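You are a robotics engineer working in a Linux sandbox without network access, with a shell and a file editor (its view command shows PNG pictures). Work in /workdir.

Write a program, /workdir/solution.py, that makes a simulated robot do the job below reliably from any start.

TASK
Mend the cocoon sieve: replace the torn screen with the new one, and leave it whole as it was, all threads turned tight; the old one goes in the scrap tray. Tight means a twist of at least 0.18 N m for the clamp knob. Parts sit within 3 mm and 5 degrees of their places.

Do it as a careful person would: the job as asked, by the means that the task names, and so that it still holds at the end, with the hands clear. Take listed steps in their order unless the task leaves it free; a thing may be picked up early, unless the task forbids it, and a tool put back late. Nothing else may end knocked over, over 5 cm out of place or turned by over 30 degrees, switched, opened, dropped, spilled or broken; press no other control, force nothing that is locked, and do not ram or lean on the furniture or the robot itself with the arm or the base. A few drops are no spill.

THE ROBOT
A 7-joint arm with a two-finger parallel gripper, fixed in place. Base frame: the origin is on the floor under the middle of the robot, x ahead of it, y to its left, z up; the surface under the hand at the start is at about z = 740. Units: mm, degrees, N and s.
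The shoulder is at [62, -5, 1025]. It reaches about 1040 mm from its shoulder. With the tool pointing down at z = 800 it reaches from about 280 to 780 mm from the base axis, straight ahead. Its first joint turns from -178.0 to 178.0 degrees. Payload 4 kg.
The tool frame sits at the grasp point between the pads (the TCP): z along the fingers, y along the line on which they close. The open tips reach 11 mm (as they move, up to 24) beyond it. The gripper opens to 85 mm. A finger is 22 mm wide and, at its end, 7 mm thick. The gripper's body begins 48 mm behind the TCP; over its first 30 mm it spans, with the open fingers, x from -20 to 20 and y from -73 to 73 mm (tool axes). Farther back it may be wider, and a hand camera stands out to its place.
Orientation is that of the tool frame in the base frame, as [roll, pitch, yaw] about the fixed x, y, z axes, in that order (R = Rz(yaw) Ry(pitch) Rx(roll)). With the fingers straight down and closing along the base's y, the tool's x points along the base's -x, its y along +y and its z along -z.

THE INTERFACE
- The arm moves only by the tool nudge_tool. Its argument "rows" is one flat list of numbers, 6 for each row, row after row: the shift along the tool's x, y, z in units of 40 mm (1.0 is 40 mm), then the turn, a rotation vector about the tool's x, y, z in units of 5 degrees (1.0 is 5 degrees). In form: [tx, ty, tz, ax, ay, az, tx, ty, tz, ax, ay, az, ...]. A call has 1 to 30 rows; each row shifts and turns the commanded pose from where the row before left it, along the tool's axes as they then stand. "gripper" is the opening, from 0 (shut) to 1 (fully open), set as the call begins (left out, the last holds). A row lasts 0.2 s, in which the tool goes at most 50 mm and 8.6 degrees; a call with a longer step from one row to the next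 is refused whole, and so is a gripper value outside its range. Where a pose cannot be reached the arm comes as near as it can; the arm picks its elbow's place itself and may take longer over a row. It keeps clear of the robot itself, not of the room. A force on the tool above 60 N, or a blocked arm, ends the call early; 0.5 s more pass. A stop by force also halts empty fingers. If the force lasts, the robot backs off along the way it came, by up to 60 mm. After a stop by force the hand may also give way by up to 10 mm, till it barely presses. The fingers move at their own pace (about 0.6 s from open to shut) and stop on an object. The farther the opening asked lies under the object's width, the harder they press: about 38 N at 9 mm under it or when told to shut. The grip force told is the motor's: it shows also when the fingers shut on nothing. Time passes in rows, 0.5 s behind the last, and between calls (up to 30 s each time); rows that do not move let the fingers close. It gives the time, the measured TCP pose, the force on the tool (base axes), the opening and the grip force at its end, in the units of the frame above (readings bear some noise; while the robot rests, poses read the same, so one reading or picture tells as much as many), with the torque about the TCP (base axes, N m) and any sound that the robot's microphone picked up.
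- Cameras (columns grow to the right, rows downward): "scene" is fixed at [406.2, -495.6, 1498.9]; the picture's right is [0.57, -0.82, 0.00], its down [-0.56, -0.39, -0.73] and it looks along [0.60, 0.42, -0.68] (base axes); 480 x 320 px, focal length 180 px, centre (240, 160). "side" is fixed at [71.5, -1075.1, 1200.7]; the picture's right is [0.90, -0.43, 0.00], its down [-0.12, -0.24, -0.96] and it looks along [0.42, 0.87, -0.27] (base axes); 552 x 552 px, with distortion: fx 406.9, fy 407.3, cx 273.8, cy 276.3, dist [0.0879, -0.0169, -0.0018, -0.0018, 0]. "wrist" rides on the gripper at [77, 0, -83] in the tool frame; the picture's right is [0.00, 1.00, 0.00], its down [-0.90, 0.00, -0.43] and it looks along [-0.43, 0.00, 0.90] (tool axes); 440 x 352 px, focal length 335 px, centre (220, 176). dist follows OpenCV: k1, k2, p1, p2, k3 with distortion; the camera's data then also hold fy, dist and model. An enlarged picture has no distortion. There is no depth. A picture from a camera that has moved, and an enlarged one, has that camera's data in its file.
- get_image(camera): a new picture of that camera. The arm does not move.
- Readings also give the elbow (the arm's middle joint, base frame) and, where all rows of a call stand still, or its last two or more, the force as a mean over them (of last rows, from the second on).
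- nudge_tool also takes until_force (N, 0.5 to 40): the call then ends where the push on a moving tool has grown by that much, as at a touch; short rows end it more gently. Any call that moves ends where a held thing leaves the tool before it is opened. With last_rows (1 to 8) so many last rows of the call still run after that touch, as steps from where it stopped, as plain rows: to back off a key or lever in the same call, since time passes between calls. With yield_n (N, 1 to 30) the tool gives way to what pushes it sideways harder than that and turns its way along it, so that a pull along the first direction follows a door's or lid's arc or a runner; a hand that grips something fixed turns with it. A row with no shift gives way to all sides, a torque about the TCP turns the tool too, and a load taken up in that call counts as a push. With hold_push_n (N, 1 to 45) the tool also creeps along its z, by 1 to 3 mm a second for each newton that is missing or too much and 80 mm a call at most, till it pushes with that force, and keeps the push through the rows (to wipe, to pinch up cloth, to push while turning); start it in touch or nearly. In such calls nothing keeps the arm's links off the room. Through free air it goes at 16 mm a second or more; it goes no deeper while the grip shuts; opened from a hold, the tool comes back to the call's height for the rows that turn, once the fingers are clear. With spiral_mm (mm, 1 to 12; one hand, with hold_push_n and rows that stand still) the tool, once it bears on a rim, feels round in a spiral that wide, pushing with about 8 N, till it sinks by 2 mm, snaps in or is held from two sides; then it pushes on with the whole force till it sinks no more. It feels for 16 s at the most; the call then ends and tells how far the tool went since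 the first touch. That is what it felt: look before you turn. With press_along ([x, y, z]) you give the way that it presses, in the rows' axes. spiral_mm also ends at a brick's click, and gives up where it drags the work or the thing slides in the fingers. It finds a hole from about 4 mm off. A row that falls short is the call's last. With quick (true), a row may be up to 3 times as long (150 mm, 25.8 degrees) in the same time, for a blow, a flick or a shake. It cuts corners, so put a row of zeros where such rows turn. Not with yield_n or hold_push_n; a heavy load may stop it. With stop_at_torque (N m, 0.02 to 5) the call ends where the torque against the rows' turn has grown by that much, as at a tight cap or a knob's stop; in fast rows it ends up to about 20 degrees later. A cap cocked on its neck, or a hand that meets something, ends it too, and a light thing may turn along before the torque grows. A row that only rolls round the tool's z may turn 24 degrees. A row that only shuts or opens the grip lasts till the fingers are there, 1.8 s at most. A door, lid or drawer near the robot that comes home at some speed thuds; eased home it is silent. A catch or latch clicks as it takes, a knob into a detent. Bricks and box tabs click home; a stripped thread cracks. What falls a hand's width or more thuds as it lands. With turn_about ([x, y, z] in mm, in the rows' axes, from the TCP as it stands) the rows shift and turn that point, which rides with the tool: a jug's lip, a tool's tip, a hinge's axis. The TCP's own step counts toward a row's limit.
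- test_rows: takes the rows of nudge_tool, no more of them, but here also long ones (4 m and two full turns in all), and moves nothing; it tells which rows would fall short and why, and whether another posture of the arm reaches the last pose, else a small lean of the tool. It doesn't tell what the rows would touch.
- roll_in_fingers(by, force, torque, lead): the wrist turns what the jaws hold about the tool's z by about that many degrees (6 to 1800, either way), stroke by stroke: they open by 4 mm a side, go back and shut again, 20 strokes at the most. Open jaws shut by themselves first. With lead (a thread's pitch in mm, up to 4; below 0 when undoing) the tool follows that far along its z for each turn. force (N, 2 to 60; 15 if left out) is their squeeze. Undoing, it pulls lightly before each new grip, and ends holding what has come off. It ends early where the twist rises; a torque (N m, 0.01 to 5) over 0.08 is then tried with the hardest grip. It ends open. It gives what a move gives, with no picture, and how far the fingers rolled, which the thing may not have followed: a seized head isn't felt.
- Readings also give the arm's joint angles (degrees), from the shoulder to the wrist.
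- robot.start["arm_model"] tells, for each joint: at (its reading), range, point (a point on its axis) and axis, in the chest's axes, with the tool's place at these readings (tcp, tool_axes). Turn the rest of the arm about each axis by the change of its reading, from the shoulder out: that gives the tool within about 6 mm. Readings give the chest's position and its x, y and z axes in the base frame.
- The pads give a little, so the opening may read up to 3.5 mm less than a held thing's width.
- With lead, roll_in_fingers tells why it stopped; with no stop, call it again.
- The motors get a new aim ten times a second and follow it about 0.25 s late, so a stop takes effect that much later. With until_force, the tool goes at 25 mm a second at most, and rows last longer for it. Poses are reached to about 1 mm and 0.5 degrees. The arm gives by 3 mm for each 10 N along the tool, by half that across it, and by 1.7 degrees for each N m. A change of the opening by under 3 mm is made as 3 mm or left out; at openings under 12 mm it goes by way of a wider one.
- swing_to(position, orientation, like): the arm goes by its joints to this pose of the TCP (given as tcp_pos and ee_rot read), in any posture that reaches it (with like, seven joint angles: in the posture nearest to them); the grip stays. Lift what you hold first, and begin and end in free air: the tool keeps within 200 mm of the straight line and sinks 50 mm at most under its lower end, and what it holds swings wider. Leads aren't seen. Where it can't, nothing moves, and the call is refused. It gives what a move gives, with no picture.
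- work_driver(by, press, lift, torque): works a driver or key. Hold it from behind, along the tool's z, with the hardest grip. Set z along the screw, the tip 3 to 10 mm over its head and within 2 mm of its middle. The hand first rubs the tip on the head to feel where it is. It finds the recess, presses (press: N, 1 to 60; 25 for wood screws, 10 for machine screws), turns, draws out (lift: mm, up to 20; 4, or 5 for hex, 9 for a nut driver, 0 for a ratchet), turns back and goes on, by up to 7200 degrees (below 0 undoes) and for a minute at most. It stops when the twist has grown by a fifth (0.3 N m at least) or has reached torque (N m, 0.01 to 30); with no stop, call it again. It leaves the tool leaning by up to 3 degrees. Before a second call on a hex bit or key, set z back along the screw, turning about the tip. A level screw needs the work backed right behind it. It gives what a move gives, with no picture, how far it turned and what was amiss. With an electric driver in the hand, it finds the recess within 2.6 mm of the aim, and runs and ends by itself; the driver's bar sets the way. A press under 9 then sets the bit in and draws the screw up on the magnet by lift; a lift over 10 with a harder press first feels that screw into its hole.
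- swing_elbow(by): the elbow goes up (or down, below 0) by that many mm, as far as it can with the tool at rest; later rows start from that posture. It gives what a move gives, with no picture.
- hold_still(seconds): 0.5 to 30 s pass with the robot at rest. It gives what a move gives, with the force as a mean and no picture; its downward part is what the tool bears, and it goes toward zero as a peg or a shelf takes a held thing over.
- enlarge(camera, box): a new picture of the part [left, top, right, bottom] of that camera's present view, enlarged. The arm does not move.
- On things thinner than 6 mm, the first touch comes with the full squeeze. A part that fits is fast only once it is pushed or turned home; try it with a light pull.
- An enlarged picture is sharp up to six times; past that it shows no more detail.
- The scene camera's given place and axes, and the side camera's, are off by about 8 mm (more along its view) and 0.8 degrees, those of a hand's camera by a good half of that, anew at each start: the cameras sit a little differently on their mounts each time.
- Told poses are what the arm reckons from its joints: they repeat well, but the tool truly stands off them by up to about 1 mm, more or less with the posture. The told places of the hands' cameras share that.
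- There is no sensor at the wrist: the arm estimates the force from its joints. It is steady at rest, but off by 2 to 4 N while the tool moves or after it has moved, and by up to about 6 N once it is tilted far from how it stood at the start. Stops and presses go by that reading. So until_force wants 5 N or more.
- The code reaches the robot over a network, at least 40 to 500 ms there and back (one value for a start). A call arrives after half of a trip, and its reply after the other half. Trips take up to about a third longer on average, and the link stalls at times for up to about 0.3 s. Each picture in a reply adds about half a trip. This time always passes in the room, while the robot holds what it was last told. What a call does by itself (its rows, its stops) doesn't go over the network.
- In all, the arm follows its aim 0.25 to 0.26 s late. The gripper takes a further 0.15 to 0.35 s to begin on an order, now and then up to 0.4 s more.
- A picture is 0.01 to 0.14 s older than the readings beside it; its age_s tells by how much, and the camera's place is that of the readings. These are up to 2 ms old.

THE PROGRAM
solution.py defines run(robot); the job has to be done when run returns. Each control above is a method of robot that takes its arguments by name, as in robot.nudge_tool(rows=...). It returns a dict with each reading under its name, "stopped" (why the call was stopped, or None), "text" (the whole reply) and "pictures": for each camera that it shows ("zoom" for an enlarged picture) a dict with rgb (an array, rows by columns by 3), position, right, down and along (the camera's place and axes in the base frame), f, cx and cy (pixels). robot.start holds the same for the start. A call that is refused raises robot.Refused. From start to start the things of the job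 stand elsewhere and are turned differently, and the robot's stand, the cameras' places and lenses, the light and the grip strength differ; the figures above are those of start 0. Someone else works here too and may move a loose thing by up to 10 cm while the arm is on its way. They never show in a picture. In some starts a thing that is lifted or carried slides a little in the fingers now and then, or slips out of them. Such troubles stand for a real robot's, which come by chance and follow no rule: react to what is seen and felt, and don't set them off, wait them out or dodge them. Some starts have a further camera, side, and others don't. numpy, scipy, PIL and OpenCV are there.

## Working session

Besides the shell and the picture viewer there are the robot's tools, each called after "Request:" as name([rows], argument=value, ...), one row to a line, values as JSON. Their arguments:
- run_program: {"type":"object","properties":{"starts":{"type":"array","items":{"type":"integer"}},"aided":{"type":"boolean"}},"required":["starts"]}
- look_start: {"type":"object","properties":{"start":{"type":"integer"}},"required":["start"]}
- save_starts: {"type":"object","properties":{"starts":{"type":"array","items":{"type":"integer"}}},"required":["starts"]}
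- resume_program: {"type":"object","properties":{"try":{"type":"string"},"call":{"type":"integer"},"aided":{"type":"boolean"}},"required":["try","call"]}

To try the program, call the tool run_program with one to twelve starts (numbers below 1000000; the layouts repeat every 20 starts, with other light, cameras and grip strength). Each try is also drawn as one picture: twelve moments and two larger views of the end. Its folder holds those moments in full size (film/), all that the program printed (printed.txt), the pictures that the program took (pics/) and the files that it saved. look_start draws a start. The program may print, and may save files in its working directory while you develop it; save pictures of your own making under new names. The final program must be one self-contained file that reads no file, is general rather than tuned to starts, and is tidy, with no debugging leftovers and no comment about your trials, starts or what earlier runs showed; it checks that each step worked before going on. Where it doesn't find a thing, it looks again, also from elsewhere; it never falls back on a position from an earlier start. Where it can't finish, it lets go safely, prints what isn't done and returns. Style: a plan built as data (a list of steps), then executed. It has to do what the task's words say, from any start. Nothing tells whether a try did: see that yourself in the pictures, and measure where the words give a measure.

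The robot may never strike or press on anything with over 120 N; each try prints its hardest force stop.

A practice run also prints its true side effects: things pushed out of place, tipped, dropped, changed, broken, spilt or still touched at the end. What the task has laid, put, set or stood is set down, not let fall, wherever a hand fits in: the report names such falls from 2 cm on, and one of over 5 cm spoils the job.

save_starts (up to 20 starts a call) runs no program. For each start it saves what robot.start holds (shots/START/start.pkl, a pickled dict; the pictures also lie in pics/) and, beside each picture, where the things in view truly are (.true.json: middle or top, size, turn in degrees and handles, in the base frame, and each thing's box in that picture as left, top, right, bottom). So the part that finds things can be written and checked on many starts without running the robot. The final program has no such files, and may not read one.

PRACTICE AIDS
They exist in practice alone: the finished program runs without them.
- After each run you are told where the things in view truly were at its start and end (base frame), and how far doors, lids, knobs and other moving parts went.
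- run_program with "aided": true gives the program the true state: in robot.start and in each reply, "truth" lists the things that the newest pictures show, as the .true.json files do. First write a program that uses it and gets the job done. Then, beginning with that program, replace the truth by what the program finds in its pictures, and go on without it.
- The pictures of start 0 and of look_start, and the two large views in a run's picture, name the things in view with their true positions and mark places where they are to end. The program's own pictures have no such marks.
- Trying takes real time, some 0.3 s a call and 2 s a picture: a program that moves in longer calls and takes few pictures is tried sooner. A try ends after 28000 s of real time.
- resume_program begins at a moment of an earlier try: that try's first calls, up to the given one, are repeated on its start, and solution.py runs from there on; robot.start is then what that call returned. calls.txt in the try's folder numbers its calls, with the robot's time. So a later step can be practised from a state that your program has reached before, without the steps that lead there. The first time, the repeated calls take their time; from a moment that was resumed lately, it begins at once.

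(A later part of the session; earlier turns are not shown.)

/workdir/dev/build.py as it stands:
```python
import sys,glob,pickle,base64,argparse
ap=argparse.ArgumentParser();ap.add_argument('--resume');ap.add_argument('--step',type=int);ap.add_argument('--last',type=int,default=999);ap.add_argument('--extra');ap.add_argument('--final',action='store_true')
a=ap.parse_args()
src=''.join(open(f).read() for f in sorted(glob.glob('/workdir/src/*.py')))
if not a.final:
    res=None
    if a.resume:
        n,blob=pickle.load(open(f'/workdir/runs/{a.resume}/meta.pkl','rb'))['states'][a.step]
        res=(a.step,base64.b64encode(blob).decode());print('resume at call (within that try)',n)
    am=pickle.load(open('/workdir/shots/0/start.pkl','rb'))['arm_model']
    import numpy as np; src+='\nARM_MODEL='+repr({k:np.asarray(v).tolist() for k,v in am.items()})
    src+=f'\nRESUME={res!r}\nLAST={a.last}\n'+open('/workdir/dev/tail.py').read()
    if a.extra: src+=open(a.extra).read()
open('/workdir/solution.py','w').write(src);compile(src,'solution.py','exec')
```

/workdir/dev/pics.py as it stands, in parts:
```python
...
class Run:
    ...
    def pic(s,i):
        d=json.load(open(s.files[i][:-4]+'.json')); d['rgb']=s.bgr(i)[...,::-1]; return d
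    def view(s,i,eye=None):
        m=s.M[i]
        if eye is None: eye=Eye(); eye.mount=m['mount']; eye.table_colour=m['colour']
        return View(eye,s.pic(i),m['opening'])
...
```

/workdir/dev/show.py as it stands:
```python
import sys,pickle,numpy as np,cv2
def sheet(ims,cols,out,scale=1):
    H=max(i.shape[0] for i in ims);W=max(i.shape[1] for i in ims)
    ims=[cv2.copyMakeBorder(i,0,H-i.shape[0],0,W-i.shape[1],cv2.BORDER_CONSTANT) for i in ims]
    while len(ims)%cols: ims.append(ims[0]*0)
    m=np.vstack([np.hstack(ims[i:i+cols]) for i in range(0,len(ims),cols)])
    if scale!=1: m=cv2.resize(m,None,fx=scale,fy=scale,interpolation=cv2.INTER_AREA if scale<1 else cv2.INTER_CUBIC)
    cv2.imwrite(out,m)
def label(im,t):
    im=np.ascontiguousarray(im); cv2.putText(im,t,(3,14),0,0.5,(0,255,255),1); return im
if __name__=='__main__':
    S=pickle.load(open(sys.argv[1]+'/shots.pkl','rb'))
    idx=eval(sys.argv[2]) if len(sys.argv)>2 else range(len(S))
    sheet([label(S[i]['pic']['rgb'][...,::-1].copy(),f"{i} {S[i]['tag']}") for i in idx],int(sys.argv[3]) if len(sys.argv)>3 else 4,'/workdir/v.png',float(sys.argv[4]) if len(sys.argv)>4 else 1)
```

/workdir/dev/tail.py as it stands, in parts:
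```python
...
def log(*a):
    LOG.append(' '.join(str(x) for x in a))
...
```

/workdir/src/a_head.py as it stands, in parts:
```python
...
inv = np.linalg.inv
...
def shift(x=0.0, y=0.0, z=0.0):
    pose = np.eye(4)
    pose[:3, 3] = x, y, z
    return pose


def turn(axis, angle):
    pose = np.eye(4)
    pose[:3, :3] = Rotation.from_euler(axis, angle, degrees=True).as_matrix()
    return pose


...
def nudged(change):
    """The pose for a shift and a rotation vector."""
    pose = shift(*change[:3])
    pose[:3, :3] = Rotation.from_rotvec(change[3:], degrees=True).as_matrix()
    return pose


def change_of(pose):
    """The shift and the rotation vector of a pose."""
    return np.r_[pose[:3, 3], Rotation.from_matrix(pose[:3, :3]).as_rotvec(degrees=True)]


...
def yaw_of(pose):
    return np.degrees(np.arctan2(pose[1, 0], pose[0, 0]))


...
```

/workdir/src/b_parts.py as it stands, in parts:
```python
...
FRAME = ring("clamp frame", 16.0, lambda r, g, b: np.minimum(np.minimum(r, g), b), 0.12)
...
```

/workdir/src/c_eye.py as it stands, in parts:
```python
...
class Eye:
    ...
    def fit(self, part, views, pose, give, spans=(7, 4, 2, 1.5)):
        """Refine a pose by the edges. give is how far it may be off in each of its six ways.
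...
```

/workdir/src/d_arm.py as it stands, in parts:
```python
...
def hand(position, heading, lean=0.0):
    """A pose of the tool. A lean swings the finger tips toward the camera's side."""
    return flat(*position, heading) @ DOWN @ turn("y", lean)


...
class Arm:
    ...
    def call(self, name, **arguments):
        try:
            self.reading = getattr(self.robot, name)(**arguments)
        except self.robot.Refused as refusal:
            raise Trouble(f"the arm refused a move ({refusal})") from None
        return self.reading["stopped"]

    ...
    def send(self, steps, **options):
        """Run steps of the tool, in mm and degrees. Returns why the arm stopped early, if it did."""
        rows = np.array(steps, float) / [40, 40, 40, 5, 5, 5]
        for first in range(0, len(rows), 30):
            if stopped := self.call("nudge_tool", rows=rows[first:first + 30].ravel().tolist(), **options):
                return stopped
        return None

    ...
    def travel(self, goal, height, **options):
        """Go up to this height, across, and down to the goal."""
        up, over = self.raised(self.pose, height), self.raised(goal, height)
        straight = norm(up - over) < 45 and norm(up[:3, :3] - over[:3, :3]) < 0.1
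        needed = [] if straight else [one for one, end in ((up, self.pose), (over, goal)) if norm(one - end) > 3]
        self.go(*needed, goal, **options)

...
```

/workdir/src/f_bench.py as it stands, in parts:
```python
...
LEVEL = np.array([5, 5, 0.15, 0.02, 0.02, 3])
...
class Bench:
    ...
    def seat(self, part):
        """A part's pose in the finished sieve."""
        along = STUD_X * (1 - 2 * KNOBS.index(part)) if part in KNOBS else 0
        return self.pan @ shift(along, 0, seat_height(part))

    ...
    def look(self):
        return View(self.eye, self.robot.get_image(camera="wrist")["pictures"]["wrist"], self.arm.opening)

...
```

Request:
run_program(starts=[51,41,53,45,42,47], aided=true)

```text
start 51: the program ran to its end; ended at 1086 s after 465 calls; force stops 0; side effects: sv coarse is still touched; picture: runs/013_start51/film.png
truly, at the start (base frame, mm): sieve pan middle [690.0, -298.0, 809.0], turned 177.0 degrees; new screen middle [846.0, -588.0, 751.0], turned -98.0 degrees; green screen middle [690.0, -298.0, 817.0], turned 177.0 degrees; yellow screen middle [690.0, -298.0, 839.0], turned 177.0 degrees; clamp frame middle [690.0, -298.0, 858.0], turned 177.0 degrees; clamp knob middle [783.0, -303.0, 873.0], turned 177.0 degrees; clamp knob middle [597.0, -292.0, 873.0], turned 177.0 degrees; torn screen middle [690.0, -298.0, 795.0], turned 177.0 degrees; scrap tray top [740.0, -1.0, 744.0], turned -111.0 degrees
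truly, at the end (base frame, mm): sieve pan middle [589.0, -248.0, 809.0], turned 180.0 degrees; new screen middle [589.0, -248.0, 795.0], turned 179.0 degrees; green screen middle [589.0, -248.0, 817.0], turned 179.0 degrees; yellow screen middle [590.0, -248.0, 876.0], turned 179.0 degrees; clamp frame middle [475.0, -72.0, 748.0], turned 179.0 degrees; clamp knob middle [462.0, -396.0, 747.0], turned -73.0 degrees; clamp knob middle [415.0, -192.0, 747.0], turned -52.0 degrees; torn screen middle [740.0, -2.0, 755.0], turned -111.0 degrees; scrap tray top [740.0, -1.0, 744.0], turned -111.0 degrees; scrap tray middle [740.0, -1.0, 757.0], turned -111.0 degrees; aerator leaflet middle [1039.0, -65.0, 873.0], turned -90.0 degrees
Trouble: the green screen sticks on the studs.
Trouble: the yellow screen sticks on the studs.
Trouble: the yellow screen sticks on the studs.
Trouble: the yellow screen sticks on the studs.
Trouble: the yellow screen sticks on the studs.
FAILED Trouble('gave up at step 13')

start 41: the program ran to its end; ended at 1439 s after 664 calls; force stops 0; side effects: sv clamp is still touched; picture: runs/013_start41/film.png
truly, at the start (base frame, mm): sieve pan middle [663.0, -157.0, 809.0], turned 173.0 degrees; new screen middle [738.0, -347.0, 751.0], turned -85.0 degrees; green screen middle [663.0, -157.0, 817.0], turned 173.0 degrees; yellow screen middle [663.0, -157.0, 839.0], turned 173.0 degrees; clamp frame middle [663.0, -157.0, 858.0], turned 173.0 degrees; clamp knob middle [755.0, -169.0, 873.0], turned 173.0 degrees; clamp knob middle [570.0, -145.0, 873.0], turned 173.0 degrees; torn screen middle [663.0, -157.0, 795.0], turned 173.0 degrees; scrap tray top [715.0, 128.0, 744.0], turned -85.0 degrees
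truly, at the end (base frame, mm): sieve pan middle [620.0, -146.0, 809.0], turned 176.0 degrees; new screen middle [620.0, -145.0, 795.0], turned 176.0 degrees; green screen middle [621.0, -145.0, 817.0], turned 176.0 degrees; yellow screen middle [621.0, -145.0, 839.0], turned 176.0 degrees; clamp frame middle [622.0, -145.0, 887.0], turned 176.0 degrees; clamp knob middle [450.0, -97.0, 747.0], turned 25.0 degrees; clamp knob middle [438.0, -156.0, 747.0], turned 99.0 degrees; torn screen middle [716.0, 126.0, 755.0], turned -84.0 degrees; scrap tray top [715.0, 128.0, 744.0], turned -85.0 degrees; scrap tray middle [715.0, 128.0, 757.0], turned -85.0 degrees; aerator leaflet middle [989.0, 85.0, 873.0], turned -90.0 degrees; cocoon sieve leaflet middle [960.0, -387.0, 873.0], turned -91.0 degrees
Trouble: the green screen sticks on the studs.
Trouble: the green screen sticks on the studs.
Trouble: the green screen sticks on the studs.
Trouble: the yellow screen sticks on the studs.
Trouble: the yellow screen sticks on the studs.
Trouble: the yellow screen sticks on the studs.
Trouble: the clamp frame does not go over the studs.
Trouble: the clamp frame sticks on the studs.
Trouble: the clamp frame does not go over the studs.
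Trouble: the clamp frame does not go over the studs.
FAILED Trouble('gave up at step 14')

start 53: the program ran to its end; ended at 381 s after 149 calls; force stops 0; side effects: sv nut1 is still touched; picture: runs/013_start53/film.png
truly, at the start (base frame, mm): sieve pan middle [339.0, 55.0, 809.0], turned -139.0 degrees; new screen middle [699.0, -376.0, 751.0], turned -93.0 degrees; green screen middle [339.0, 55.0, 817.0], turned -139.0 degrees; yellow screen middle [339.0, 55.0, 839.0], turned -139.0 degrees; clamp frame middle [339.0, 55.0, 858.0], turned -139.0 degrees; clamp knob middle [410.0, 116.0, 873.0], turned -139.0 degrees; clamp knob middle [269.0, -5.0, 873.0], turned -139.0 degrees; torn screen middle [339.0, 55.0, 795.0], turned -139.0 degrees; scrap tray top [614.0, -7.0, 744.0], turned -82.0 degrees
truly, at the end (base frame, mm): sieve pan middle [340.0, 57.0, 809.0], turned -139.0 degrees; new screen middle [699.0, -376.0, 751.0], turned -93.0 degrees; green screen middle [340.0, 57.0, 817.0], turned -139.0 degrees; yellow screen middle [340.0, 57.0, 839.0], turned -139.0 degrees; clamp frame middle [340.0, 57.0, 858.0], turned -139.0 degrees; clamp knob middle [473.0, -1.0, 747.0], turned -143.0 degrees; clamp knob middle [248.0, -216.0, 836.0], turned 22.0 degrees; torn screen middle [340.0, 57.0, 795.0], turned -139.0 degrees; scrap tray top [614.0, -7.0, 744.0], turned -82.0 degrees; scrap tray middle [614.0, -7.0, 757.0], turned -82.0 degrees
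Trouble: the arm fell short of its goal.
Trouble: the arm fell short of its goal.
Trouble: the arm fell short of its goal.
Trouble: the arm fell short of its goal.
FAILED Trouble('gave up at step 6')

start 45: the program ran to its end; ended at 966 s after 428 calls; force stops 0; side effects: none; picture: runs/013_start45/film.png
truly, at the start (base frame, mm): sieve pan middle [460.0, -119.0, 809.0], turned -172.0 degrees; new screen middle [693.0, -477.0, 751.0], turned -91.0 degrees; green screen middle [460.0, -119.0, 817.0], turned -172.0 degrees; yellow screen middle [460.0, -119.0, 839.0], turned -172.0 degrees; clamp frame middle [460.0, -119.0, 858.0], turned -172.0 degrees; clamp knob middle [552.0, -107.0, 873.0], turned -172.0 degrees; clamp knob middle [368.0, -132.0, 873.0], turned -172.0 degrees; torn screen middle [460.0, -119.0, 795.0], turned -172.0 degrees; scrap tray top [683.0, -14.0, 744.0], turned -89.0 degrees
truly, at the end (base frame, mm): sieve pan middle [458.0, -116.0, 809.0], turned -173.0 degrees; new screen middle [457.0, -116.0, 795.0], turned -173.0 degrees; green screen middle [457.0, -117.0, 817.0], turned -173.0 degrees; yellow screen middle [457.0, -116.0, 839.0], turned -173.0 degrees; clamp frame middle [457.0, -116.0, 858.0], turned -173.0 degrees; clamp knob middle [550.0, -104.0, 874.0], turned -36.0 degrees; clamp knob middle [366.0, -128.0, 874.0], turned 153.0 degrees; torn screen middle [684.0, -15.0, 755.0], turned -88.0 degrees; scrap tray top [683.0, -14.0, 744.0], turned -89.0 degrees; scrap tray middle [683.0, -14.0, 757.0], turned -89.0 degrees
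DONE

start 42: the program ran to its end; ended at 1180 s after 555 calls; force stops 0; side effects: sv nut0 is still touched; picture: runs/013_start42/film.png
truly, at the start (base frame, mm): sieve pan middle [543.0, -275.0, 809.0], turned -164.0 degrees; new screen middle [744.0, -567.0, 751.0], turned -98.0 degrees; green screen middle [543.0, -275.0, 817.0], turned -164.0 degrees; yellow screen middle [543.0, -275.0, 839.0], turned -164.0 degrees; clamp frame middle [543.0, -275.0, 858.0], turned -164.0 degrees; clamp knob middle [632.0, -250.0, 873.0], turned -164.0 degrees; clamp knob middle [453.0, -300.0, 873.0], turned -164.0 degrees; torn screen middle [543.0, -275.0, 795.0], turned -164.0 degrees; scrap tray top [653.0, 71.0, 744.0], turned -108.0 degrees
truly, at the end (base frame, mm): sieve pan middle [541.0, -275.0, 809.0], turned -164.0 degrees; new screen middle [540.0, -275.0, 795.0], turned -164.0 degrees; green screen middle [540.0, -274.0, 817.0], turned -164.0 degrees; yellow screen middle [540.0, -274.0, 839.0], turned -164.0 degrees; clamp frame middle [540.0, -275.0, 858.0], turned -164.0 degrees; clamp knob middle [629.0, -249.0, 886.0], turned 48.0 degrees; clamp knob middle [282.0, -205.0, 747.0], turned 13.0 degrees; torn screen middle [653.0, 70.0, 755.0], turned -107.0 degrees; scrap tray top [653.0, 71.0, 744.0], turned -108.0 degrees; scrap tray middle [653.0, 71.0, 757.0], turned -108.0 degrees; cocoon sieve leaflet middle [929.0, -478.0, 873.0], turned -90.0 degrees; aerator leaflet middle [939.0, -15.0, 873.0], turned -90.0 degrees
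Trouble: the green screen sticks on the studs.
Trouble: the clamp frame sticks on the studs.
Trouble: the clamp frame sticks on the studs.
Trouble: the first clamp knob does not go over the studs.
Trouble: the first clamp knob does not go over the studs.
Trouble: the first clamp knob does not go over the studs.
Trouble: the first clamp knob does not go over the studs.
FAILED Trouble('gave up at step 15')

start 47: the program ran to its end; ended at 827 s after 414 calls; force stops 0; side effects: sv clamp is still touched; picture: runs/013_start47/film.png
truly, at the start (base frame, mm): sieve pan middle [563.0, 51.0, 809.0], turned -171.0 degrees; new screen middle [814.0, -463.0, 751.0], turned -97.0 degrees; green screen middle [563.0, 51.0, 817.0], turned -171.0 degrees; yellow screen middle [563.0, 51.0, 839.0], turned -171.0 degrees; clamp frame middle [563.0, 51.0, 858.0], turned -171.0 degrees; clamp knob middle [655.0, 66.0, 873.0], turned -171.0 degrees; clamp knob middle [471.0, 37.0, 873.0], turned -171.0 degrees; torn screen middle [563.0, 51.0, 795.0], turned -171.0 degrees; scrap tray top [800.0, 102.0, 744.0], turned -86.0 degrees
truly, at the end (base frame, mm): sieve pan middle [562.0, 51.0, 809.0], turned -171.0 degrees; new screen middle [561.0, 51.0, 795.0], turned -171.0 degrees; green screen middle [561.0, 50.0, 817.0], turned -171.0 degrees; yellow screen middle [561.0, 50.0, 839.0], turned -171.0 degrees; clamp frame middle [561.0, 51.0, 869.0], turned -171.0 degrees; clamp knob middle [703.0, -85.0, 747.0], turned 144.0 degrees; clamp knob middle [390.0, 12.0, 747.0], turned 88.0 degrees; torn screen middle [800.0, 101.0, 755.0], turned -86.0 degrees; scrap tray top [800.0, 102.0, 744.0], turned -86.0 degrees; scrap tray middle [800.0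, 102.0, 757.0], turned -86.0 degrees
Trouble: the clamp frame sticks on the studs.
Trouble: the clamp frame sticks on the studs.
Trouble: the clamp frame sticks on the studs.
Trouble: the clamp frame sticks on the studs.
FAILED Trouble('gave up at step 14')
```

```bash
cd /workdir; cat > dev/lg.py <<'E'
import sys,re
# compact log: run, regex for lines, optional step range
def short(l):
    l=re.sub(r"\{|\}|'|\[|\]|,",'',l); l=re.sub(r' J (-?\d+ ){6}-?\d+',lambda m:m[0] if 'J' in sys.argv[4:] else '',l); l=re.sub(r'(\w+)<\S+',r'\1',l); l=re.sub(r'TRUTH.*',lambda m:m[0] if 'T' in sys.argv[4:] else '',l)
    l=re.sub(r' t\d+\.\d+',lambda m:m[0] if 't' in sys.argv[4:] else '',l); l=re.sub(r'tilt \S+ +\S+ ','',l) if 'tilt' not in sys.argv[4:] else l
    l=l.replace('until_force:','uf').replace('gripper:','g').replace('sum:','').replace('n: ','n').replace('0.0 ','0 ').replace('-0 ','0 ')
    return re.sub(r' +',' ',l).strip()[:260]
a,b=(int(x) for x in sys.argv[3].split('-'))
n=0
for l in open(f'/workdir/runs/{sys.argv[1]}/log.txt'):
    m=re.match(r'#(\d+)',l)
    if m: n=int(m[1])
    if a<=n<=b and re.search(sys.argv[2],l): print(short(l))
E
python3 dev/lg.py 013_start47 'slip_on|TROUBLE|====|check_hold slid| err ' 220-330 | grep -v '^#[0-9]* travel'
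```

```text
check_hold slid 1.32 0.09 -0.03 -0. -0.02 0.06
err 0.15 0.5 0.73 0.27 0.22 0.25
#227 slip_on n1 -0.2 0.5 4.7 -0.3 0.2 0.2 570.4 102.6 918.2 179.9 -0.1 8.5 F -2.6 -0.8 1.7 M 0.06 -0.23 0.07 w 8.0
err 0.35 -1.2 -0.37 -0.08 -0.14 -0.35
#228 slip_on n1 -0.2 -1.2 2.6 0.1 -0.1 -0.4 570.7 104.2 916.0 180 -0.1 9.1 F -2.6 -0.8 2.5 M 0.15 -0.23 0.07 w 8.0
err 0.65 0.4 0.43 0.02 -0.12 0.25
#229 slip_on n1 -0.7 0.3 2.9 0 -0.1 0.2 569.2 103.2 913.0 180 -0.1 9.0 F -2.2 -1.1 2.7 M 0.05 -0.13 -0.01 w 8.0
err -0.85 -0.6 -0.07 0.02 -0.12 0.15
#230 slip_on uf 6 n7 0.9 -0.5 10.4 0 -0.1 0.1 570.6 104.3 903.0 180 -0.1 9.0 F -4.1 0.1 1.5 M -0.08 -0.46 0.04 w 8.0
err 0.55 0.5 0.43 0.02 -0.12 0.15
#231 slip_on uf 8 n22 -0.7 0.4 87.9 0 -0.1 0.1 569.9 104.4 816.3 -180 -0.2 8.7 F -0.7 0.2 4.1 M 0.06 0.01 0.16 w 8.0
err -0.15 0.6 1.23 0.03 -0.22 -0.15
==== step 12 after call 235 put_on green screen
check_hold slid -0.39 -0.02 -1. -0. -0.02 -0.02
err 0.43 -0.63 -0.34 0.1 -0. -0.24
#246 slip_on n1 -0.3 -0.7 3.7 -0.1 0 -0.2 571.3 102.8 919.5 -180 0 8.7 F -2.8 -0.3 0.5 M -0.07 -0.32 0.01 w 8.0
err 0.43 -0.83 -0.04 0. -0.02 -0.24
#247 slip_on n1 -0.3 -0.9 3.0 0 0 -0.2 571.2 104.6 916.5 179.4 0 9.2 F -2.5 -1.3 -0.6 M 0.12 -0.28 0.12 w 8.0
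err 0.33 0.97 -0.04 -0.59 -0.11 0.26
#248 slip_on n1 -0.5 0.9 2.5 0.6 0 0.3 570.7 102.9 913.6 -179.7 -0.1 8.6 F -1.5 -1.3 0.1 M 0.13 -0.04 0.12 w 8.0
err -0.17 -0.73 -0.44 0.31 -0.07 -0.34
#249 slip_on uf 6 n7 0.3 -0.7 10.1 -0.3 -0.1 -0.3 571.1 104.1 904.0 -179.9 0.1 9.2 F -2.0 -0.9 -0.1 M 0.09 -0.18 0.15 w 8.0
err 0.23 0.47 0.46 0.09 0.1 0.26
#250 slip_on uf 8 n17 -0.2 0.5 66.0 -0.1 0.1 0.3 571.3 103.8 838.9 -179.9 -0.2 9.1 F -0.5 0.3 2.6 M 0.24 -0.34 0.12 w 8.0
err 0.43 0.17 0.86 0.13 -0.2 0.16
==== step 13 after call 254 put_on yellow screen
check_hold slid 0.09 0.04 -1.25 -0. -0.01 -0.01
err -0.61 0.21 0.71 -0.08 -0.12 0.07
#265 slip_on n1 0.6 0.3 4.7 0.1 -0.1 0.1 571.1 102.5 919.5 -179.6 0.1 8.9 F -2.9 -1.5 -0.4 M 0.14 -0.37 0.21 w 8.0
err 0.29 -0.79 -0.29 0.38 0.15 -0.03
#266 slip_on n1 -0.2 -0.8 2.7 -0.4 0.1 0 570.5 103.3 917.3 180 -0.2 9.0 F -2.7 -1.6 -0.6 M 0.12 -0.25 0.11 w 8.0
err -0.31 0.01 0.51 0.03 -0.2 0.07
#267 slip_on n1 0.3 0.1 3.0 0 -0.2 0.1 570.6 103.5 913.6 179.9 0.2 9.0 F -3.2 -1.4 -1.1 M 0.27 -0.28 0.09 w 8.0
err -0.21 0.21 -0.69 -0.13 0.18 0.07
#268 slip_on uf 6 n7 0.2 0.2 9.8 0.1 0.2 0.1 571.3 103.7 904.5 179.9 0.2 9.0 F -3.4 -1.1 -0.6 M 0.11 -0.41 0.03 w 8.0
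err 0.49 0.41 0.71 -0.13 0.18 0.07
#269 slip_on uf 8 n12 -0.5 0.3 44.2 0.1 0.2 0.1 571.1 103.8 861.9 -180 -0.2 8.6 F -3.1 -0.2 3.1 M 0.11 -0.49 0.1 w 8.0
err 0.29 0.51 1.61 0.03 -0.2 -0.33
==== step 14 after call 273 put_on clamp frame
check_hold slid 0.62 0.01 -1.79 0. 0. 0.04
err 0.43 0.53 -0.03 0.18 0.13 -0.08
#284 slip_on n1 -0.5 0.5 4.0 -0.2 0.1 -0.1 571.3 102.3 914.1 179.9 -0.1 8.6 F -2.4 -0.3 0.6 M -0.02 -0.2 0.11 w 8.0
err 0.63 -0.67 -0.23 -0.08 -0.11 -0.08
#285 slip_on n1 -0.5 -0.8 2.8 0.1 -0.1 -0.1 570.5 103.2 912.0 179.9 -0.1 8.6 F -2.5 -0.4 1.0 M 0.01 -0.28 0.15 w 8.0
err -0.17 0.23 0.67 -0.08 -0.11 -0.08
#286 slip_on n1 0.1 0.2 3.2 0.1 -0.1 -0.1 570.5 103.7 908.2 -179.9 0.5 8.6 F -2.3 -0.5 0.4 M 0.06 -0.31 0.15 w 8.0
err -0.17 0.73 -0.63 0.02 0.51 -0.08
#287 slip_on uf 6 n7 0.1 0.8 9.9 -0.1 0.5 -0.1 570.9 103.2 898.9 179.9 -0.1 8.9 F -4.0 1.3 1.5 M 0.22 -0.54 0.05 w 8.0
err 0.23 0.23 0.57 -0.08 -0.11 0.22
#288 slip_on uf 8 n6 -0.3 0.2 22.1 0.1 -0.1 0.2 570.7 103.3 892.1 179.9 -0.1 8.9 F -3.7 0.8 1.8 M 0.29 -0.34 0.1 w 8.0 STOP stopped in row 5: the force on the tool changed by as much as was asked; the commanded pos
err 0.03 0.33 15.27 -0.08 -0.11 0.22
!!!! TROUBLE the clamp frame sticks on the studs
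check_hold slid 0.22 -0.01 0.9 0. -0. 0.06
err 0.07 0.05 -1.04 -0.1 -0.02 0.15
#326 slip_on n1 -0.1 0 3.0 0.1 0 0.1 571.8 102.8 911.4 179.9 0 8.8 F -1.6 -1.2 2.8 M 0.12 -0.1 0.08 w 8.0
err 0.87 -0.15 -0.24 -0.1 -0.02 0.15
#327 slip_on n1 -0.8 -0.3 2.8 0.1 0 0.1 569.8 102.7 908.8 179.9 0 8.3 F -2.2 -1.0 3.1 M 0.08 -0.24 0.08 w 8.0
err -1.13 -0.25 0.16 -0.1 -0.01 -0.35
#328 slip_on n1 1.2 -0.1 2.7 0.1 0 -0.4 571.8 102.7 905.9 -180 0 8.8 F -2.8 -1.2 2.4 M 0.16 -0.27 0.05 w 8.0
err 0.87 -0.25 -0.24 0. 0. 0.15
#329 slip_on uf 6 n7 -0.8 -0.4 10.3 0 0 0.1 570.6 103.2 895.7 -180 0 8.8 F -3.3 -0.8 3.3 M 0.13 -0.42 0.1 w 8.0
err -0.33 0.25 0.06 0. 0. 0.15
#330 slip_on uf 8 n6 0.3 0.3 21.6 0 0 0.1 571.1 103.9 882.6 179.6 -0.4 8.8 F -0.1 1.6 2.1 M -0.06 -0.17 0.11 w 8.0 STOP stopped in row 6: the force on the tool changed by as much as was asked; the commanded pos
err 0.17 0.95 8.46 -0.33 -0.46 0.14
!!!! TROUBLE the clamp frame sticks on the studs
```

```bash
cd /workdir; ls runs/013_start47; sed -n '288p;330p' runs/013_start47/calls.txt | cut -c1-900; grep -h -A2 '^#.*slip_on.*STOP' runs/013_start*/log.txt | grep -v '^--' | python3 -c "
import sys,re
for l in sys.stdin:
    if l[0]=='#': m=re.search(r\"'n': (\d+), 'sum': \[\S+ \S+ (\S+).* F (\[.*?\]) M (\[.*?\]).*row (\d+)\",l);s='n%s dz%s F%s M%s row %s'%m.groups()
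    elif 'err' in l: s+=' '+re.sub(' +',' ',l.strip())
    else: print(s,l.strip()[13:45])
"; cd dev; python3 - <<'E'
from pics import *
import re
D=[]
for r in ('013_start47','013_start45'):
    R=Run(r);last=None
    for l in open(f'/workdir/runs/{r}/log.txt'):
        m=re.match(r'#\d+ t.*?\} (\[.*?\]) (\[.*?\]) F',l)
        if m: last=turn('xyz',eval(m[2]));last[:3,3]=eval(m[1])
        m=re.match(r'#\d+ pic(\d+)',l)
        if m: D.append(change_of(inv(last)@R.view(int(m[1])).tool))
D=np.array(D);print(D.mean(0),D.std(0))
E
```

```text
calls.txt
film
film.png
log.txt
meta.pkl
pics
printed.txt
solution.py
288 604.6 s nudge_tool
330 680.4 s nudge_tool
n17 dz65.6, F[1.9, 1.7, 0.8] M[-0.41, 0.18, -0.06] row 5 err [ 0.45 0.56 58.62] [-0.62 -0.19 -0.34] the green screen sticks on the s
n17 dz64.7, F[0.5, 0.8, 0.4] M[-0.35, 0.1, -0.02] row 5 err [ 0.19 0.18 58.77] [-0.32 -0.31 -0.08] the green screen sticks on the s
n17 dz65.2, F[1.2, 2.6, 1.5] M[-0.41, 0.21, 0.0] row 5 err [ 0.06 0.44 58.48] [-0.49 0.1 -0.1 ] the green screen sticks on the s
n12 dz44.3, F[1.2, 2.9, -1.2] M[-0.46, 0.26, 0.05] row 5 err [-0.48 0.03 35.96] [-0.4 0.01 -0.09] the yellow screen sticks on the 
n11 dz43.4, F[1.7, 0.9, -0.1] M[-0.24, 0.31, -0.04] row 4 err [-0.4 0.48 36.48] [-0.7 0.03 -0.02] the yellow screen sticks on the 
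n11 dz43.1, F[0.8, 2.2, -0.3] M[-0.44, 0.18, -0.06] row 5 err [-0.33 0.01 36.3 ] [-0.52 -0.18 -0.16] the yellow screen sticks on the 
n8 dz10.5, F[2.0, 2.4, 0.0] M[-0.48, 0.33, -0.05] row 6 err [ 0.39 -0.54 8. ] [-0.2 0.01 0.25] the clamp frame does not go over
n6 dz21.9, F[1.1, 2.4, -1.0] M[-0.36, 0.24, -0.08] row 5 err [-0.62 0.72 14.43] [-0.4 0.02 0.05] the clamp frame sticks on the st
n8 dz10.7, F[3.1, 3.8, -0.4] M[-0.64, 0.55, -0.06] row 6 err [0.06 0.1 7.9 ] [-0.5 0.03 -0.08] the clamp frame does not go over
n8 dz10.6, F[0.9, 3.8, 0.0] M[-0.6, 0.17, -0.17] row 5 err [0.44 0.18 8.47] [-0.1 -0. 0.03] the clamp frame does not go over
n17 dz65.1, F[0.7, 1.2, -0.2] M[-0.02, -0.13, 0.12] row 8 err [ 1.81 0.17 47.44] [-0.71 0.3 0.33] the green screen sticks on the s
n6 dz22.1, F[0.6, 1.0, 0.9] M[0.11, 0.12, 0.11] row 5 err [ 0.28 0.55 14.93] [-0.48 -0.14 -0.09] the clamp frame sticks on the st
n6 dz20.4, F[0.6, 1.9, 1.2] M[0.05, 0.41, -0.13] row 6 err [1.25 0.31 6.31] [-0.72 0.32 -0.12] the clamp frame sticks on the st
n7 dz9.1, F[-0.2, 0.1, 1.0] M[0.04, 0.31, -0.02] row 5 err [-0.53 -0.41 7.75] [ 0.21 -0.07 -0.23] the first clamp knob does not go
n8 dz10.5, F[-0.4, -0.2, 0.4] M[0.22, 0.26, -0.09] row 5 err [ 0.17 -0.01 7.13] [-0.29 0.13 -0.02] the first clamp knob does not go
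n7 dz9.5, F[-1.6, -0.6, -0.7] M[0.06, 0.16, 0.06] row 7 err [0.12 0.9 7.25] [-0.07 -0.07 0.1 ] the first clamp knob does not go
n7 dz10.2, F[0.2, -0.3, -0.5] M[0.23, 0.17, 0.12] row 6 err [-0.31 -0.05 7.65] [0.21 0.22 0.09] the first clamp knob does not go
[-0.27  0.18  0.03 -0.02  0.05  0.02] [0.37 0.41 0.24 0.09 0.07 0.07]Traceback (most recent call last):
  File "<string>", line 4, in <module>
    if l[0]=='#': m=re.search(r"'n': (\d+), 'sum': \[\S+ \S+ (\S+).* F (\[.*?\]) M (\[.*?\]).*row (\d+)",l);s='n%s dz%s F%s M%s row %s'%m.groups()
                                                                                                                                        ^^^^^^^^
AttributeError: 'NoneType' object has no attribute 'groups'
```

```bash
cd /workdir; ls runs/013_start41/film runs/013_start41/pics | tail -32 | tr '\n' ' '; python3 dev/lg.py 013_start41 'slip_on|TROUBLE|====|check_hold slid|fit [^t]' 230-330 J | grep -v '^#[0-9]* travel' | head -60
```

```text
668_wrist.json 668_wrist.png 670_wrist.json 670_wrist.png 676_wrist.json 676_wrist.png 677_wrist.json 677_wrist.png 691_wrist.json 691_wrist.png 696_wrist.json 696_wrist.png 698_wrist.json 698_wrist.png 700_wrist.json 700_wrist.png 702_wrist.json 702_wrist.png 704_wrist.json 704_wrist.png 706_wrist.json 706_wrist.png 708_wrist.json 708_wrist.png 710_wrist.json 710_wrist.png 712_wrist.json 712_wrist.png 718_wrist.json 718_wrist.png 719_wrist.json 719_wrist.png #230 slip_on n1 -0.4 -0.3 2.9 0 0.2 -0.3 642.3 -94.9 912.5 -179.9 0.2 -4.1 F 1.3 1.7 -1.0 M -0.28 0.19 0.04 w 8.0 J -30 53 -50 64 38 79 -18
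#231 slip_on uf 6 n7 0.1 0 10.1 -0.1 0.2 0.2 642.2 -94.9 903.1 179.8 -0.2 -4.6 F 2.1 1.5 -0.5 M -0.13 0.29 0.03 w 8.0 J -30 53 -49 65 39 77 -19
#232 slip_on uf 8 n23 0 -0.2 88.2 0.2 -0.2 -0.3 642.1 -94.6 816.8 -180 -0.3 -4.2 F 0.6 1.5 6.4 M -0.49 0.51 -0.02 w 8.0 J -30 59 -46 71 42 67 -22
fit new screen 620.97 -144.33 806.5 yaw -4.17 q 0.97
==== step 12 after call 236 put_on green screen
fit green screen 522.73 -469.05 762.59 yaw -4.42 tilt 0. -0. q 0.97
fit green screen 617.12 -269.69 932.96 yaw -4.29 q 0.83
check_hold slid -0.69 -0.01 -1.05 -0. -0.03 -0.1
fit new screen 621.3 -144.59 806.9 yaw -4.25 tilt 0.02 -0. q 0.96
#247 slip_on n1 0.7 -0.2 3.6 0 0.2 -0.1 643.7 -94.2 919.4 -180 0.2 -4.3 F 1.2 4.2 -0.8 M -0.62 0.18 0.04 w 8.0 J -30 53 -49 63 38 80 -18
#248 slip_on n1 0 0.9 2.2 0 0.2 -0.1 643.8 -96.2 917.7 179.7 -0.2 -3.8 F 1.3 3.6 0.3 M -0.63 0.19 0.01 w 8.0 J -30 53 -49 63 38 79 -17
#249 slip_on n1 -0.2 -1.1 3.0 0.3 -0.2 0.4 643.3 -95.4 914.5 -179.8 0.1 -4.3 F 1.9 2.3 0.4 M -0.42 0.33 0.03 w 8.0 J -30 53 -49 63 38 79 -18
#250 slip_on uf 6 n7 0.3 -0.3 10.3 -0.2 0.1 -0.1 644.0 -94.4 904.3 -179.8 0.1 -4.3 F 1.4 3.3 -0.5 M -0.52 0.22 0.13 w 8.0 J -30 54 -48 64 38 77 -18
#251 slip_on uf 8 n17 -0.2 0.8 65.6 -0.2 0.1 -0.1 644.1 -94.5 897.3 179.4 -0.2 -4.5 F 1.9 1.7 0.8 M -0.41 0.18 -0.06 w 8.0 J -30 53 -48 65 38 76 -19 STOP stopped in row 5: the force on the tool changed by as much as was asked; the commanded pos
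!!!! TROUBLE the green screen sticks on the studs
fit green screen 522.81 -468.31 762.4 yaw -4.29 tilt 0. -0. q 0.99
fit green screen 523.03 -468.29 762.28 yaw -4.26 tilt 0. -0. q 0.99
fit green screen 618.8 -270.18 933.26 yaw -3.11 tilt 0.16 -0.01 q 0.88
check_hold slid -0.45 0.01 -0.9 -0. -0.03 -0.12
fit new screen 621.43 -144.41 806.72 yaw -4.25 tilt 0.01 -0. q 0.96
#289 slip_on n1 0.5 1.5 4.7 -0.2 0 0.5 643.2 -95.3 919.9 -179.7 0.1 -4.1 F 2.0 3.1 -0.5 M -0.58 0.15 0.09 w 8.0 J -14 44 -9 64 6 72 1
#290 slip_on n1 0.3 -0.4 2.9 -0.3 0.1 0 644.1 -95.6 917.0 179.7 0.1 -4.6 F 1.1 3.2 -0.6 M -0.58 0.16 -0.03 w 8.0 J -13 45 -8 64 7 72 0
#291 slip_on n1 -0.6 -0.7 2.5 0.3 0.1 -0.5 643.1 -94.6 914.4 179.8 0.1 -4.1 F 1.5 4.3 -1.2 M -0.74 0.25 -0.04 w 8.0 J -13 45 -9 64 7 71 1
#292 slip_on uf 6 n7 0.4 0.2 10.4 0.2 0.1 0 643.4 -94.5 903.2 -179.8 -0.3 -4.1 F 1.3 2.2 -0.1 M -0.34 0.1 0.05 w 8.0 J -14 45 -9 66 6 69 1
#293 slip_on uf 8 n17 0 0.5 64.7 -0.2 -0.3 0 643.7 -94.7 897.3 179.7 -0.3 -4.2 F 0.5 0.8 0.4 M -0.35 0.1 -0.02 w 8.0 J -13 45 -8 66 7 68 1 STOP stopped in row 5: the force on the tool changed by as much as was asked; the commanded pos
!!!! TROUBLE the green screen sticks on the studs
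fit green screen 474.2 179.91 762.16 yaw -3.85 q 0.98
fit green screen 473.91 179.95 762.09 yaw -3.82 tilt 0.01 -0. q 1.00
fit green screen 616.19 -270.2 936.59 yaw -3.49 q 0.96
check_hold slid -0.15 0. 0.51 -0. -0.03 -0.12
fit new screen 621.49 -144.61 806.71 yaw -4.22 q 0.96
```

View /workdir/runs/013_start51/film.png

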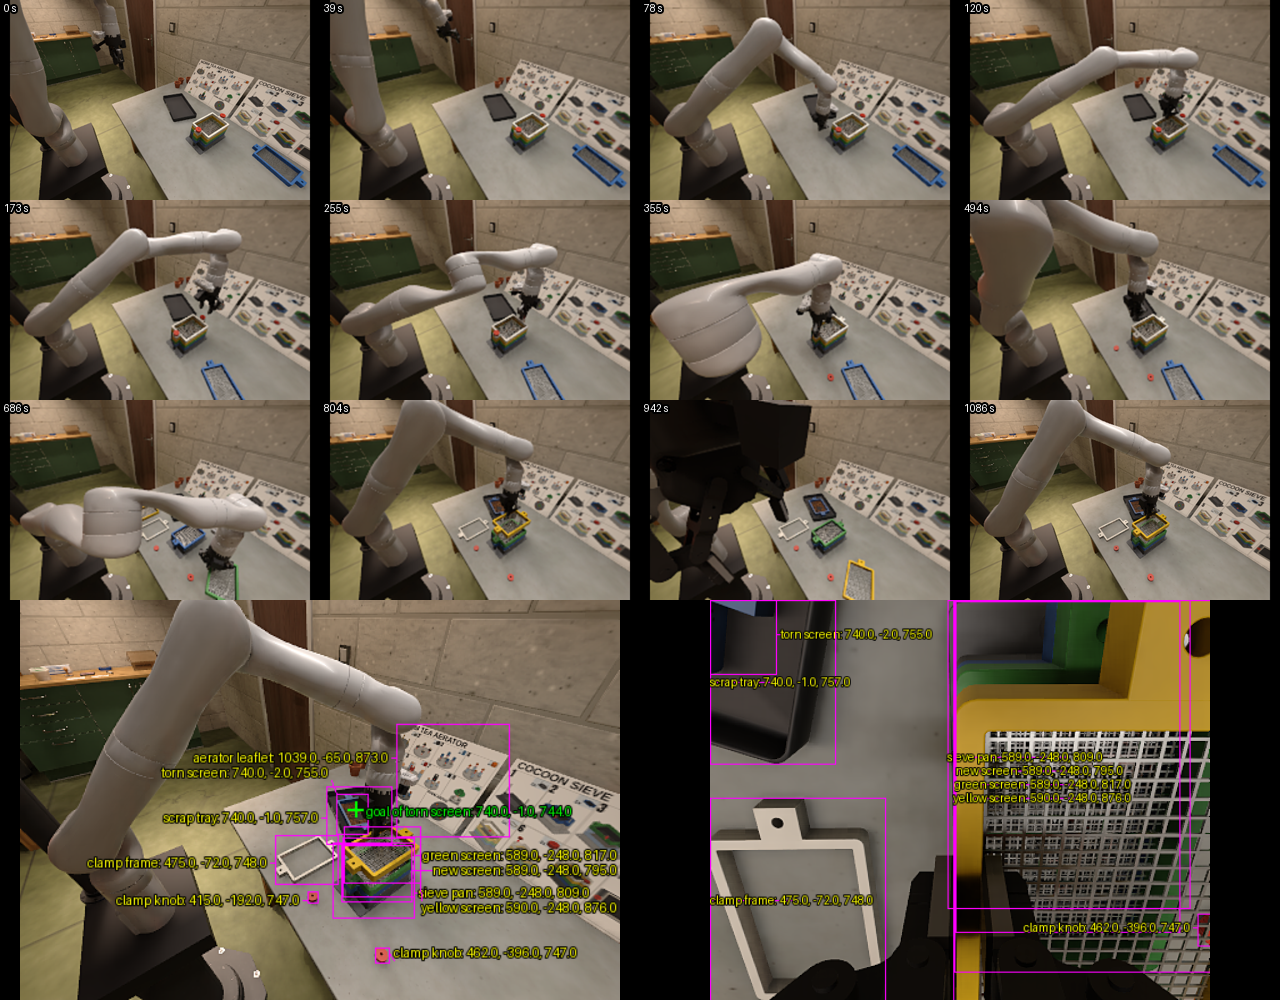

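```bash
cd /workdir; cat > dev/x3.py <<'E'
def after(job,i):
    if i!=2: return
    top=job.seat(FRAME); goal=hand(top[:3,3]+[0,0,130],yaw_of(top))@shift(-3,40)
    job.travel(goal,gripper=1.0); job.arm.call('hold_still',seconds=2)
    v=job.look(); cmd=v.tool.copy()
    def rec(tag):
        a=job.arm.pose; v=job.look(); job.arm.call('hold_still',seconds=0.5); b=job.arm.pose; v2=job.look()
        p,q=job.eye.fit(FRAME,[v],top,LEVEL,(4,2,1.5)); true=top@inv(p)@v.tool
        f=lambda T:' '.join('%5.2f'%x for x in change_of(inv(cmd)@T)[[0,1,2,5]])
        print(tag,'read',f(a),'| later',f(b),'| cam',f(v.tool),'| cam2',f(v2.tool),'| seen',f(true))
    for k,st in enumerate([[0,0,3,0,0,0],[0,0,-3,0,0,0]]*3+[[1,0,0,0,0,0],[-1,0,0,0,0,0],[0,.5,0,0,0,0],[0,-.5,0,0,0,0],[0,0,0,0,0,.3],[0,0,0,0,0,-.3],[0,30,0,0,0,0],[0,-30,0,0,0,0],[20,0,0,0,0,0],[-20,0,0,0,0,0]]):
        job.arm.send([st]); cmd=cmd@nudged(np.array(st,float)); rec(str(k).rjust(2))
    for k in range(2):
        job.arm.send([[0,0,2,0,0,0]]*5,until_force=6); cmd=cmd@shift(0,0,10); rec('uf')
    job.arm.send([[0,0,0,0,0,0]]*3); rec('00')
    job.arm.send([[0,0,0,0,0,0]]*3); rec('00')
E
python3 dev/build.py --extra dev/x3.py --last 3
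```

```text
(no output)
```

Request:
run_program(starts=[45])

```text
start 45: the program ran to its end; ended at 139 s after 120 calls; force stops 0; side effects: none; picture: runs/014_start45/film.png
truly, at the start (base frame, mm): sieve pan middle [460.0, -119.0, 809.0], turned -172.0 degrees; new screen middle [693.0, -477.0, 751.0], turned -91.0 degrees; green screen middle [460.0, -119.0, 817.0], turned -172.0 degrees; yellow screen middle [460.0, -119.0, 839.0], turned -172.0 degrees; clamp frame middle [460.0, -119.0, 858.0], turned -172.0 degrees; clamp knob middle [552.0, -107.0, 873.0], turned -172.0 degrees; clamp knob middle [368.0, -132.0, 873.0], turned -172.0 degrees; torn screen middle [460.0, -119.0, 795.0], turned -172.0 degrees; scrap tray top [683.0, -14.0, 744.0], turned -89.0 degrees
truly, at the end (base frame, mm): sieve pan middle [460.0, -119.0, 809.0], turned -172.0 degrees; new screen middle [693.0, -477.0, 751.0], turned -91.0 degrees; green screen middle [460.0, -119.0, 817.0], turned -172.0 degrees; yellow screen middle [460.0, -119.0, 839.0], turned -172.0 degrees; clamp frame middle [460.0, -119.0, 858.0], turned -172.0 degrees; clamp knob middle [552.0, -107.0, 873.0], turned -172.0 degrees; clamp knob middle [368.0, -132.0, 873.0], turned -172.0 degrees; torn screen middle [460.0, -119.0, 795.0], turned -172.0 degrees; scrap tray top [683.0, -14.0, 744.0], turned -89.0 degrees; scrap tray middle [683.0, -14.0, 757.0], turned -89.0 degrees
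4 read  0.60 -0.79  0.63 -0.00 | later  0.70 -0.78  0.33 -0.00 | cam  0.04 -0.69  0.44 -0.01 | cam2  0.08 -0.68  0.19 -0.01 | seen  0.12 -0.67  0.30  0.02
 5 read  0.88 -0.77 -0.08 -0.00 | later  0.68 -0.80  0.23 -0.00 | cam  0.43 -0.77  0.13  0.01 | cam2  0.29 -0.80  0.30  0.01 | seen  0.24 -0.61 -0.02  0.02
 6 read  0.69 -0.77  0.02 -0.00 | later  0.48 -0.70 -0.18 -0.00 | cam  0.09 -0.64  0.09 -0.01 | cam2  0.10 -0.63  0.00 -0.02 | seen  0.01 -0.48 -0.09  0.03
 7 read  0.30 -0.95 -0.07 -0.00 | later  0.70 -0.90  0.13 -0.00 | cam  0.03 -0.93  0.02  0.00 | cam2  0.00 -0.83  0.11  0.00 | seen  0.20 -0.72 -0.03  0.02
 8 read  0.60 -1.41  0.13 -0.00 | later  0.71 -1.50  0.13 -0.00 | cam  0.00 -1.33  0.11  0.00 | cam2  0.00 -1.33  0.11  0.00 | seen  0.21 -1.18  0.04  0.02
 9 read  0.70 -0.90  0.13 -0.00 | later  0.60 -0.91  0.13 -0.00 | cam  0.00 -0.83  0.11  0.00 | cam2  0.00 -0.83  0.11  0.00 | seen  0.21 -0.69  0.05  0.02
10 read  0.69 -0.90  0.13  0.30 | later  0.69 -0.90  0.13  0.20 | cam  0.13 -0.99  0.09  0.21 | cam2  0.13 -0.96  0.09  0.20 | seen  0.25 -0.72  0.01  0.23
11 read  0.70 -0.90  0.13 -0.00 | later  0.71 -1.00  0.13 -0.00 | cam  0.11 -0.78  0.21 -0.02 | cam2  0.11 -0.79  0.21 -0.01 | seen  0.17 -0.70  0.07  0.01
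12 read  0.15 -0.62  0.06 -0.00 | later  0.41 -1.09  0.17 -0.00 | cam  0.03 -0.66  0.61  0.03 | cam2  0.11 -0.83  0.35 -0.01 | seen -0.56 -0.61  0.61  0.13
13 read -0.10 -1.00 -0.27 -0.00 | later  0.16 -0.66 -0.07 -0.00 | cam -0.04 -0.91 -0.36 -0.04 | cam2 -0.14 -0.60 -0.11 -0.01 | seen -0.15 -0.77 -0.49 -0.01
14 read  0.86 -0.94  0.14  0.10 | later  0.66 -0.96 -0.16  0.10 | cam  0.64 -0.75  0.18  0.04 | cam2  0.40 -0.71  0.15  0.05 | seen  0.40 -0.77  0.03  0.07
15 read  0.21 -1.06  0.43  0.10 | later  0.60 -0.91  0.43  0.10 | cam  0.06 -1.26  0.59  0.06 | cam2  0.28 -1.20  0.82  0.05 | seen -0.04 -0.93  0.33  0.10
uf read  0.48 -1.18  0.33  0.10 | later  0.64 -0.86  0.13  0.10 | cam -0.13 -0.91  0.10  0.06 | cam2 -0.04 -0.79  0.11  0.07 | seen  0.14 -0.73 -0.05  0.08
uf read  0.67 -0.70  0.13  0.10 | later  0.77 -0.69 -0.17  0.10 | cam  0.13 -0.50  0.26  0.06 | cam2  0.18 -0.48  0.01  0.06 | seen  0.13 -0.40  0.06  0.08
00 read  0.77 -0.69 -0.07  0.10 | later  0.77 -0.69 -0.07  0.10 | cam  0.18 -0.48  0.11  0.06 | cam2  0.18 -0.48  0.11  0.06 | seen  0.18 -0.38 -0.15  0.08
00 read  0.77 -0.69 -0.07  0.10 | later  0.77 -0.69 -0.07  0.10 | cam  0.17 -0.48  0.10  0.06 | cam2  0.18 -0.48  0.11  0.06 | seen  0.19 -0.37 -0.15  0.07
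DONE
```

```bash
cd /workdir; head -4 runs/014_start45/printed.txt; python3 dev/lg.py 013_start45 'slip_on| err ' 220-262 | grep -v '^#[0-9]* travel' | cut -c1-120 | head -22; for s in 51 41 53 45 42 47; do grep '      err' runs/013_start$s/log.txt | tr -d '[]' | awk -v s=$s '$4<2{n++;for(i=2;i<8;i++)a[i]+=$i*$i} END{if(n){printf "%s rms",s;for(i=2;i<8;i++)printf " %.2f",sqrt(a[i]/n);print ""}}'; done
```

```text
 0 read -0.14 -1.29  0.53 -0.00 | later -0.06 -1.18  0.23 -0.00 | cam -0.11 -0.70  0.39  0.00 | cam2 -0.11 -0.70  0.39  0.00 | seen -0.28 -0.85  0.20  0.02
 1 read  0.92 -0.27 -0.28 -0.00 | later  0.67 -0.70  0.23 -0.00 | cam  0.21 -0.71  0.13  0.01 | cam2  0.19 -0.82  0.29  0.01 | seen  0.33 -0.44 -0.01  0.03
 2 read  0.71 -0.88  0.33 -0.00 | later  0.79 -0.77  0.03 -0.00 | cam  0.26 -0.76  0.45  0.01 | cam2  0.29 -0.75  0.38  0.00 | seen  0.19 -0.62  0.26  0.02
 3 read  0.69 -0.90 -0.37 -0.00 | later  0.60 -0.91 -0.17 -0.00 | cam  0.25 -0.87 -0.46  0.00 | cam2  0.10 -0.91 -0.30  0.00 | seen  0.24 -0.63 -0.48  0.02
err 0.78 0.54 -0.67 -0.01 0.08 -0.15
#227 slip_on n1 -0.8 0.4 3.3 0 0.1 -0.1 468.2 -66.7 918.4 179.9 -0.1 7.7 F -2.1 -1.6 -1.8 M 0.38 -0.13 -0.01 w 8.1
err 0.68 -0.96 0.23 -0.08 -0.14 0.25
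#228 slip_on n1 -0.6 -1.1 3.2 0.1 -0.1 0.3 467.1 -65.5 915.3 179.9 -0.1 7.2 F -0.4 -1.8 -0.9 M 0.27 -0.01 -0.02 w 8.1
err -0.42 0.24 0.13 -0.08 -0.14 -0.25
#229 slip_on n1 0.4 0.3 2.6 0.1 -0.1 -0.2 467.3 -65.8 912.3 179.9 -0.1 7.2 F -0.3 -1.4 -1.4 M 0.21 -0.01 0.04 w 8.1
err -0.22 -0.06 -0.37 -0.08 -0.14 -0.25
#230 slip_on uf 6 n7 0.2 0 10.1 0.1 -0.1 -0.2 467.2 -65.5 902.3 180 -0.2 7.7 F -1.0 -0.4 0.2 M 0.09 -0.15 -0.01 w 8.1
err -0.32 0.24 0.13 0.03 -0.22 0.25
#231 slip_on uf 8 n22 0.1 0.3 87.6 0 -0.2 0.3 467.5 -65.8 815.8 -179.8 0 7.5 F -0.7 -1.4 0.5 M 0.21 -0.01 0 w 8.1
err -0.02 -0.06 1.13 0.2 0. 0.05
err -0.99 0.39 0.04 -0.04 0.29 0.31
#246 slip_on n1 0.9 0.5 4.0 0 0.3 0.3 469.7 -66.2 919.5 179.7 -0.1 7.1 F -0.5 -0.5 -1.4 M 0.07 -0.02 -0.03 w 8.1
err 0.41 -0.51 0.14 -0.28 -0.14 -0.19
#247 slip_on n1 -0.4 -0.6 3.1 0.3 -0.1 -0.2 469.7 -66.0 916.2 -179.9 0.1 7.1 F -0.8 -1.3 -1.6 M 0.27 -0.06 -0.05 w 8.1
err 0.41 -0.31 -0.16 0.09 0.1 -0.19
#248 slip_on n1 -0.4 -0.4 2.3 -0.1 0.1 -0.2 468.9 -65.5 913.7 -179.7 0.1 7.6 F -0.3 -2.9 -0.7 M 0.55 -0.14 -0.07 w 8.1
err -0.39 0.19 -0.16 0.28 0.13 0.31
#249 slip_on uf 6 n7 0.4 0.3 10.3 -0.3 0.1 0.3 469.3 -66.0 903.8 180 -0.3 7.6 F -2.0 -1.1 -0.7 M 0.13 -0.18 0.04 w 8.1
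err 0.01 -0.31 0.44 0.04 -0.3 0.31
#250 slip_on uf 8 n17 -0.1 -0.3 65.9 0 -0.3 0.3 469.4 -65.8 839.0 179.8 -0.3 7.1 F -1.0 -1.0 2.7 M 0.31 -0.23 -0.01 w 8.
err 0.11 -0.11 1.14 -0.16 -0.33 -0.19
51 rms 0.43 0.42 0.68 0.19 0.19 0.22
41 rms 0.51 0.54 0.80 0.17 0.21 0.20
45 rms 0.45 0.40 0.70 0.18 0.18 0.22
42 rms 0.43 0.43 0.63 0.25 0.18 0.20
47 rms 0.45 0.53 0.61 0.18 0.17 0.20
```

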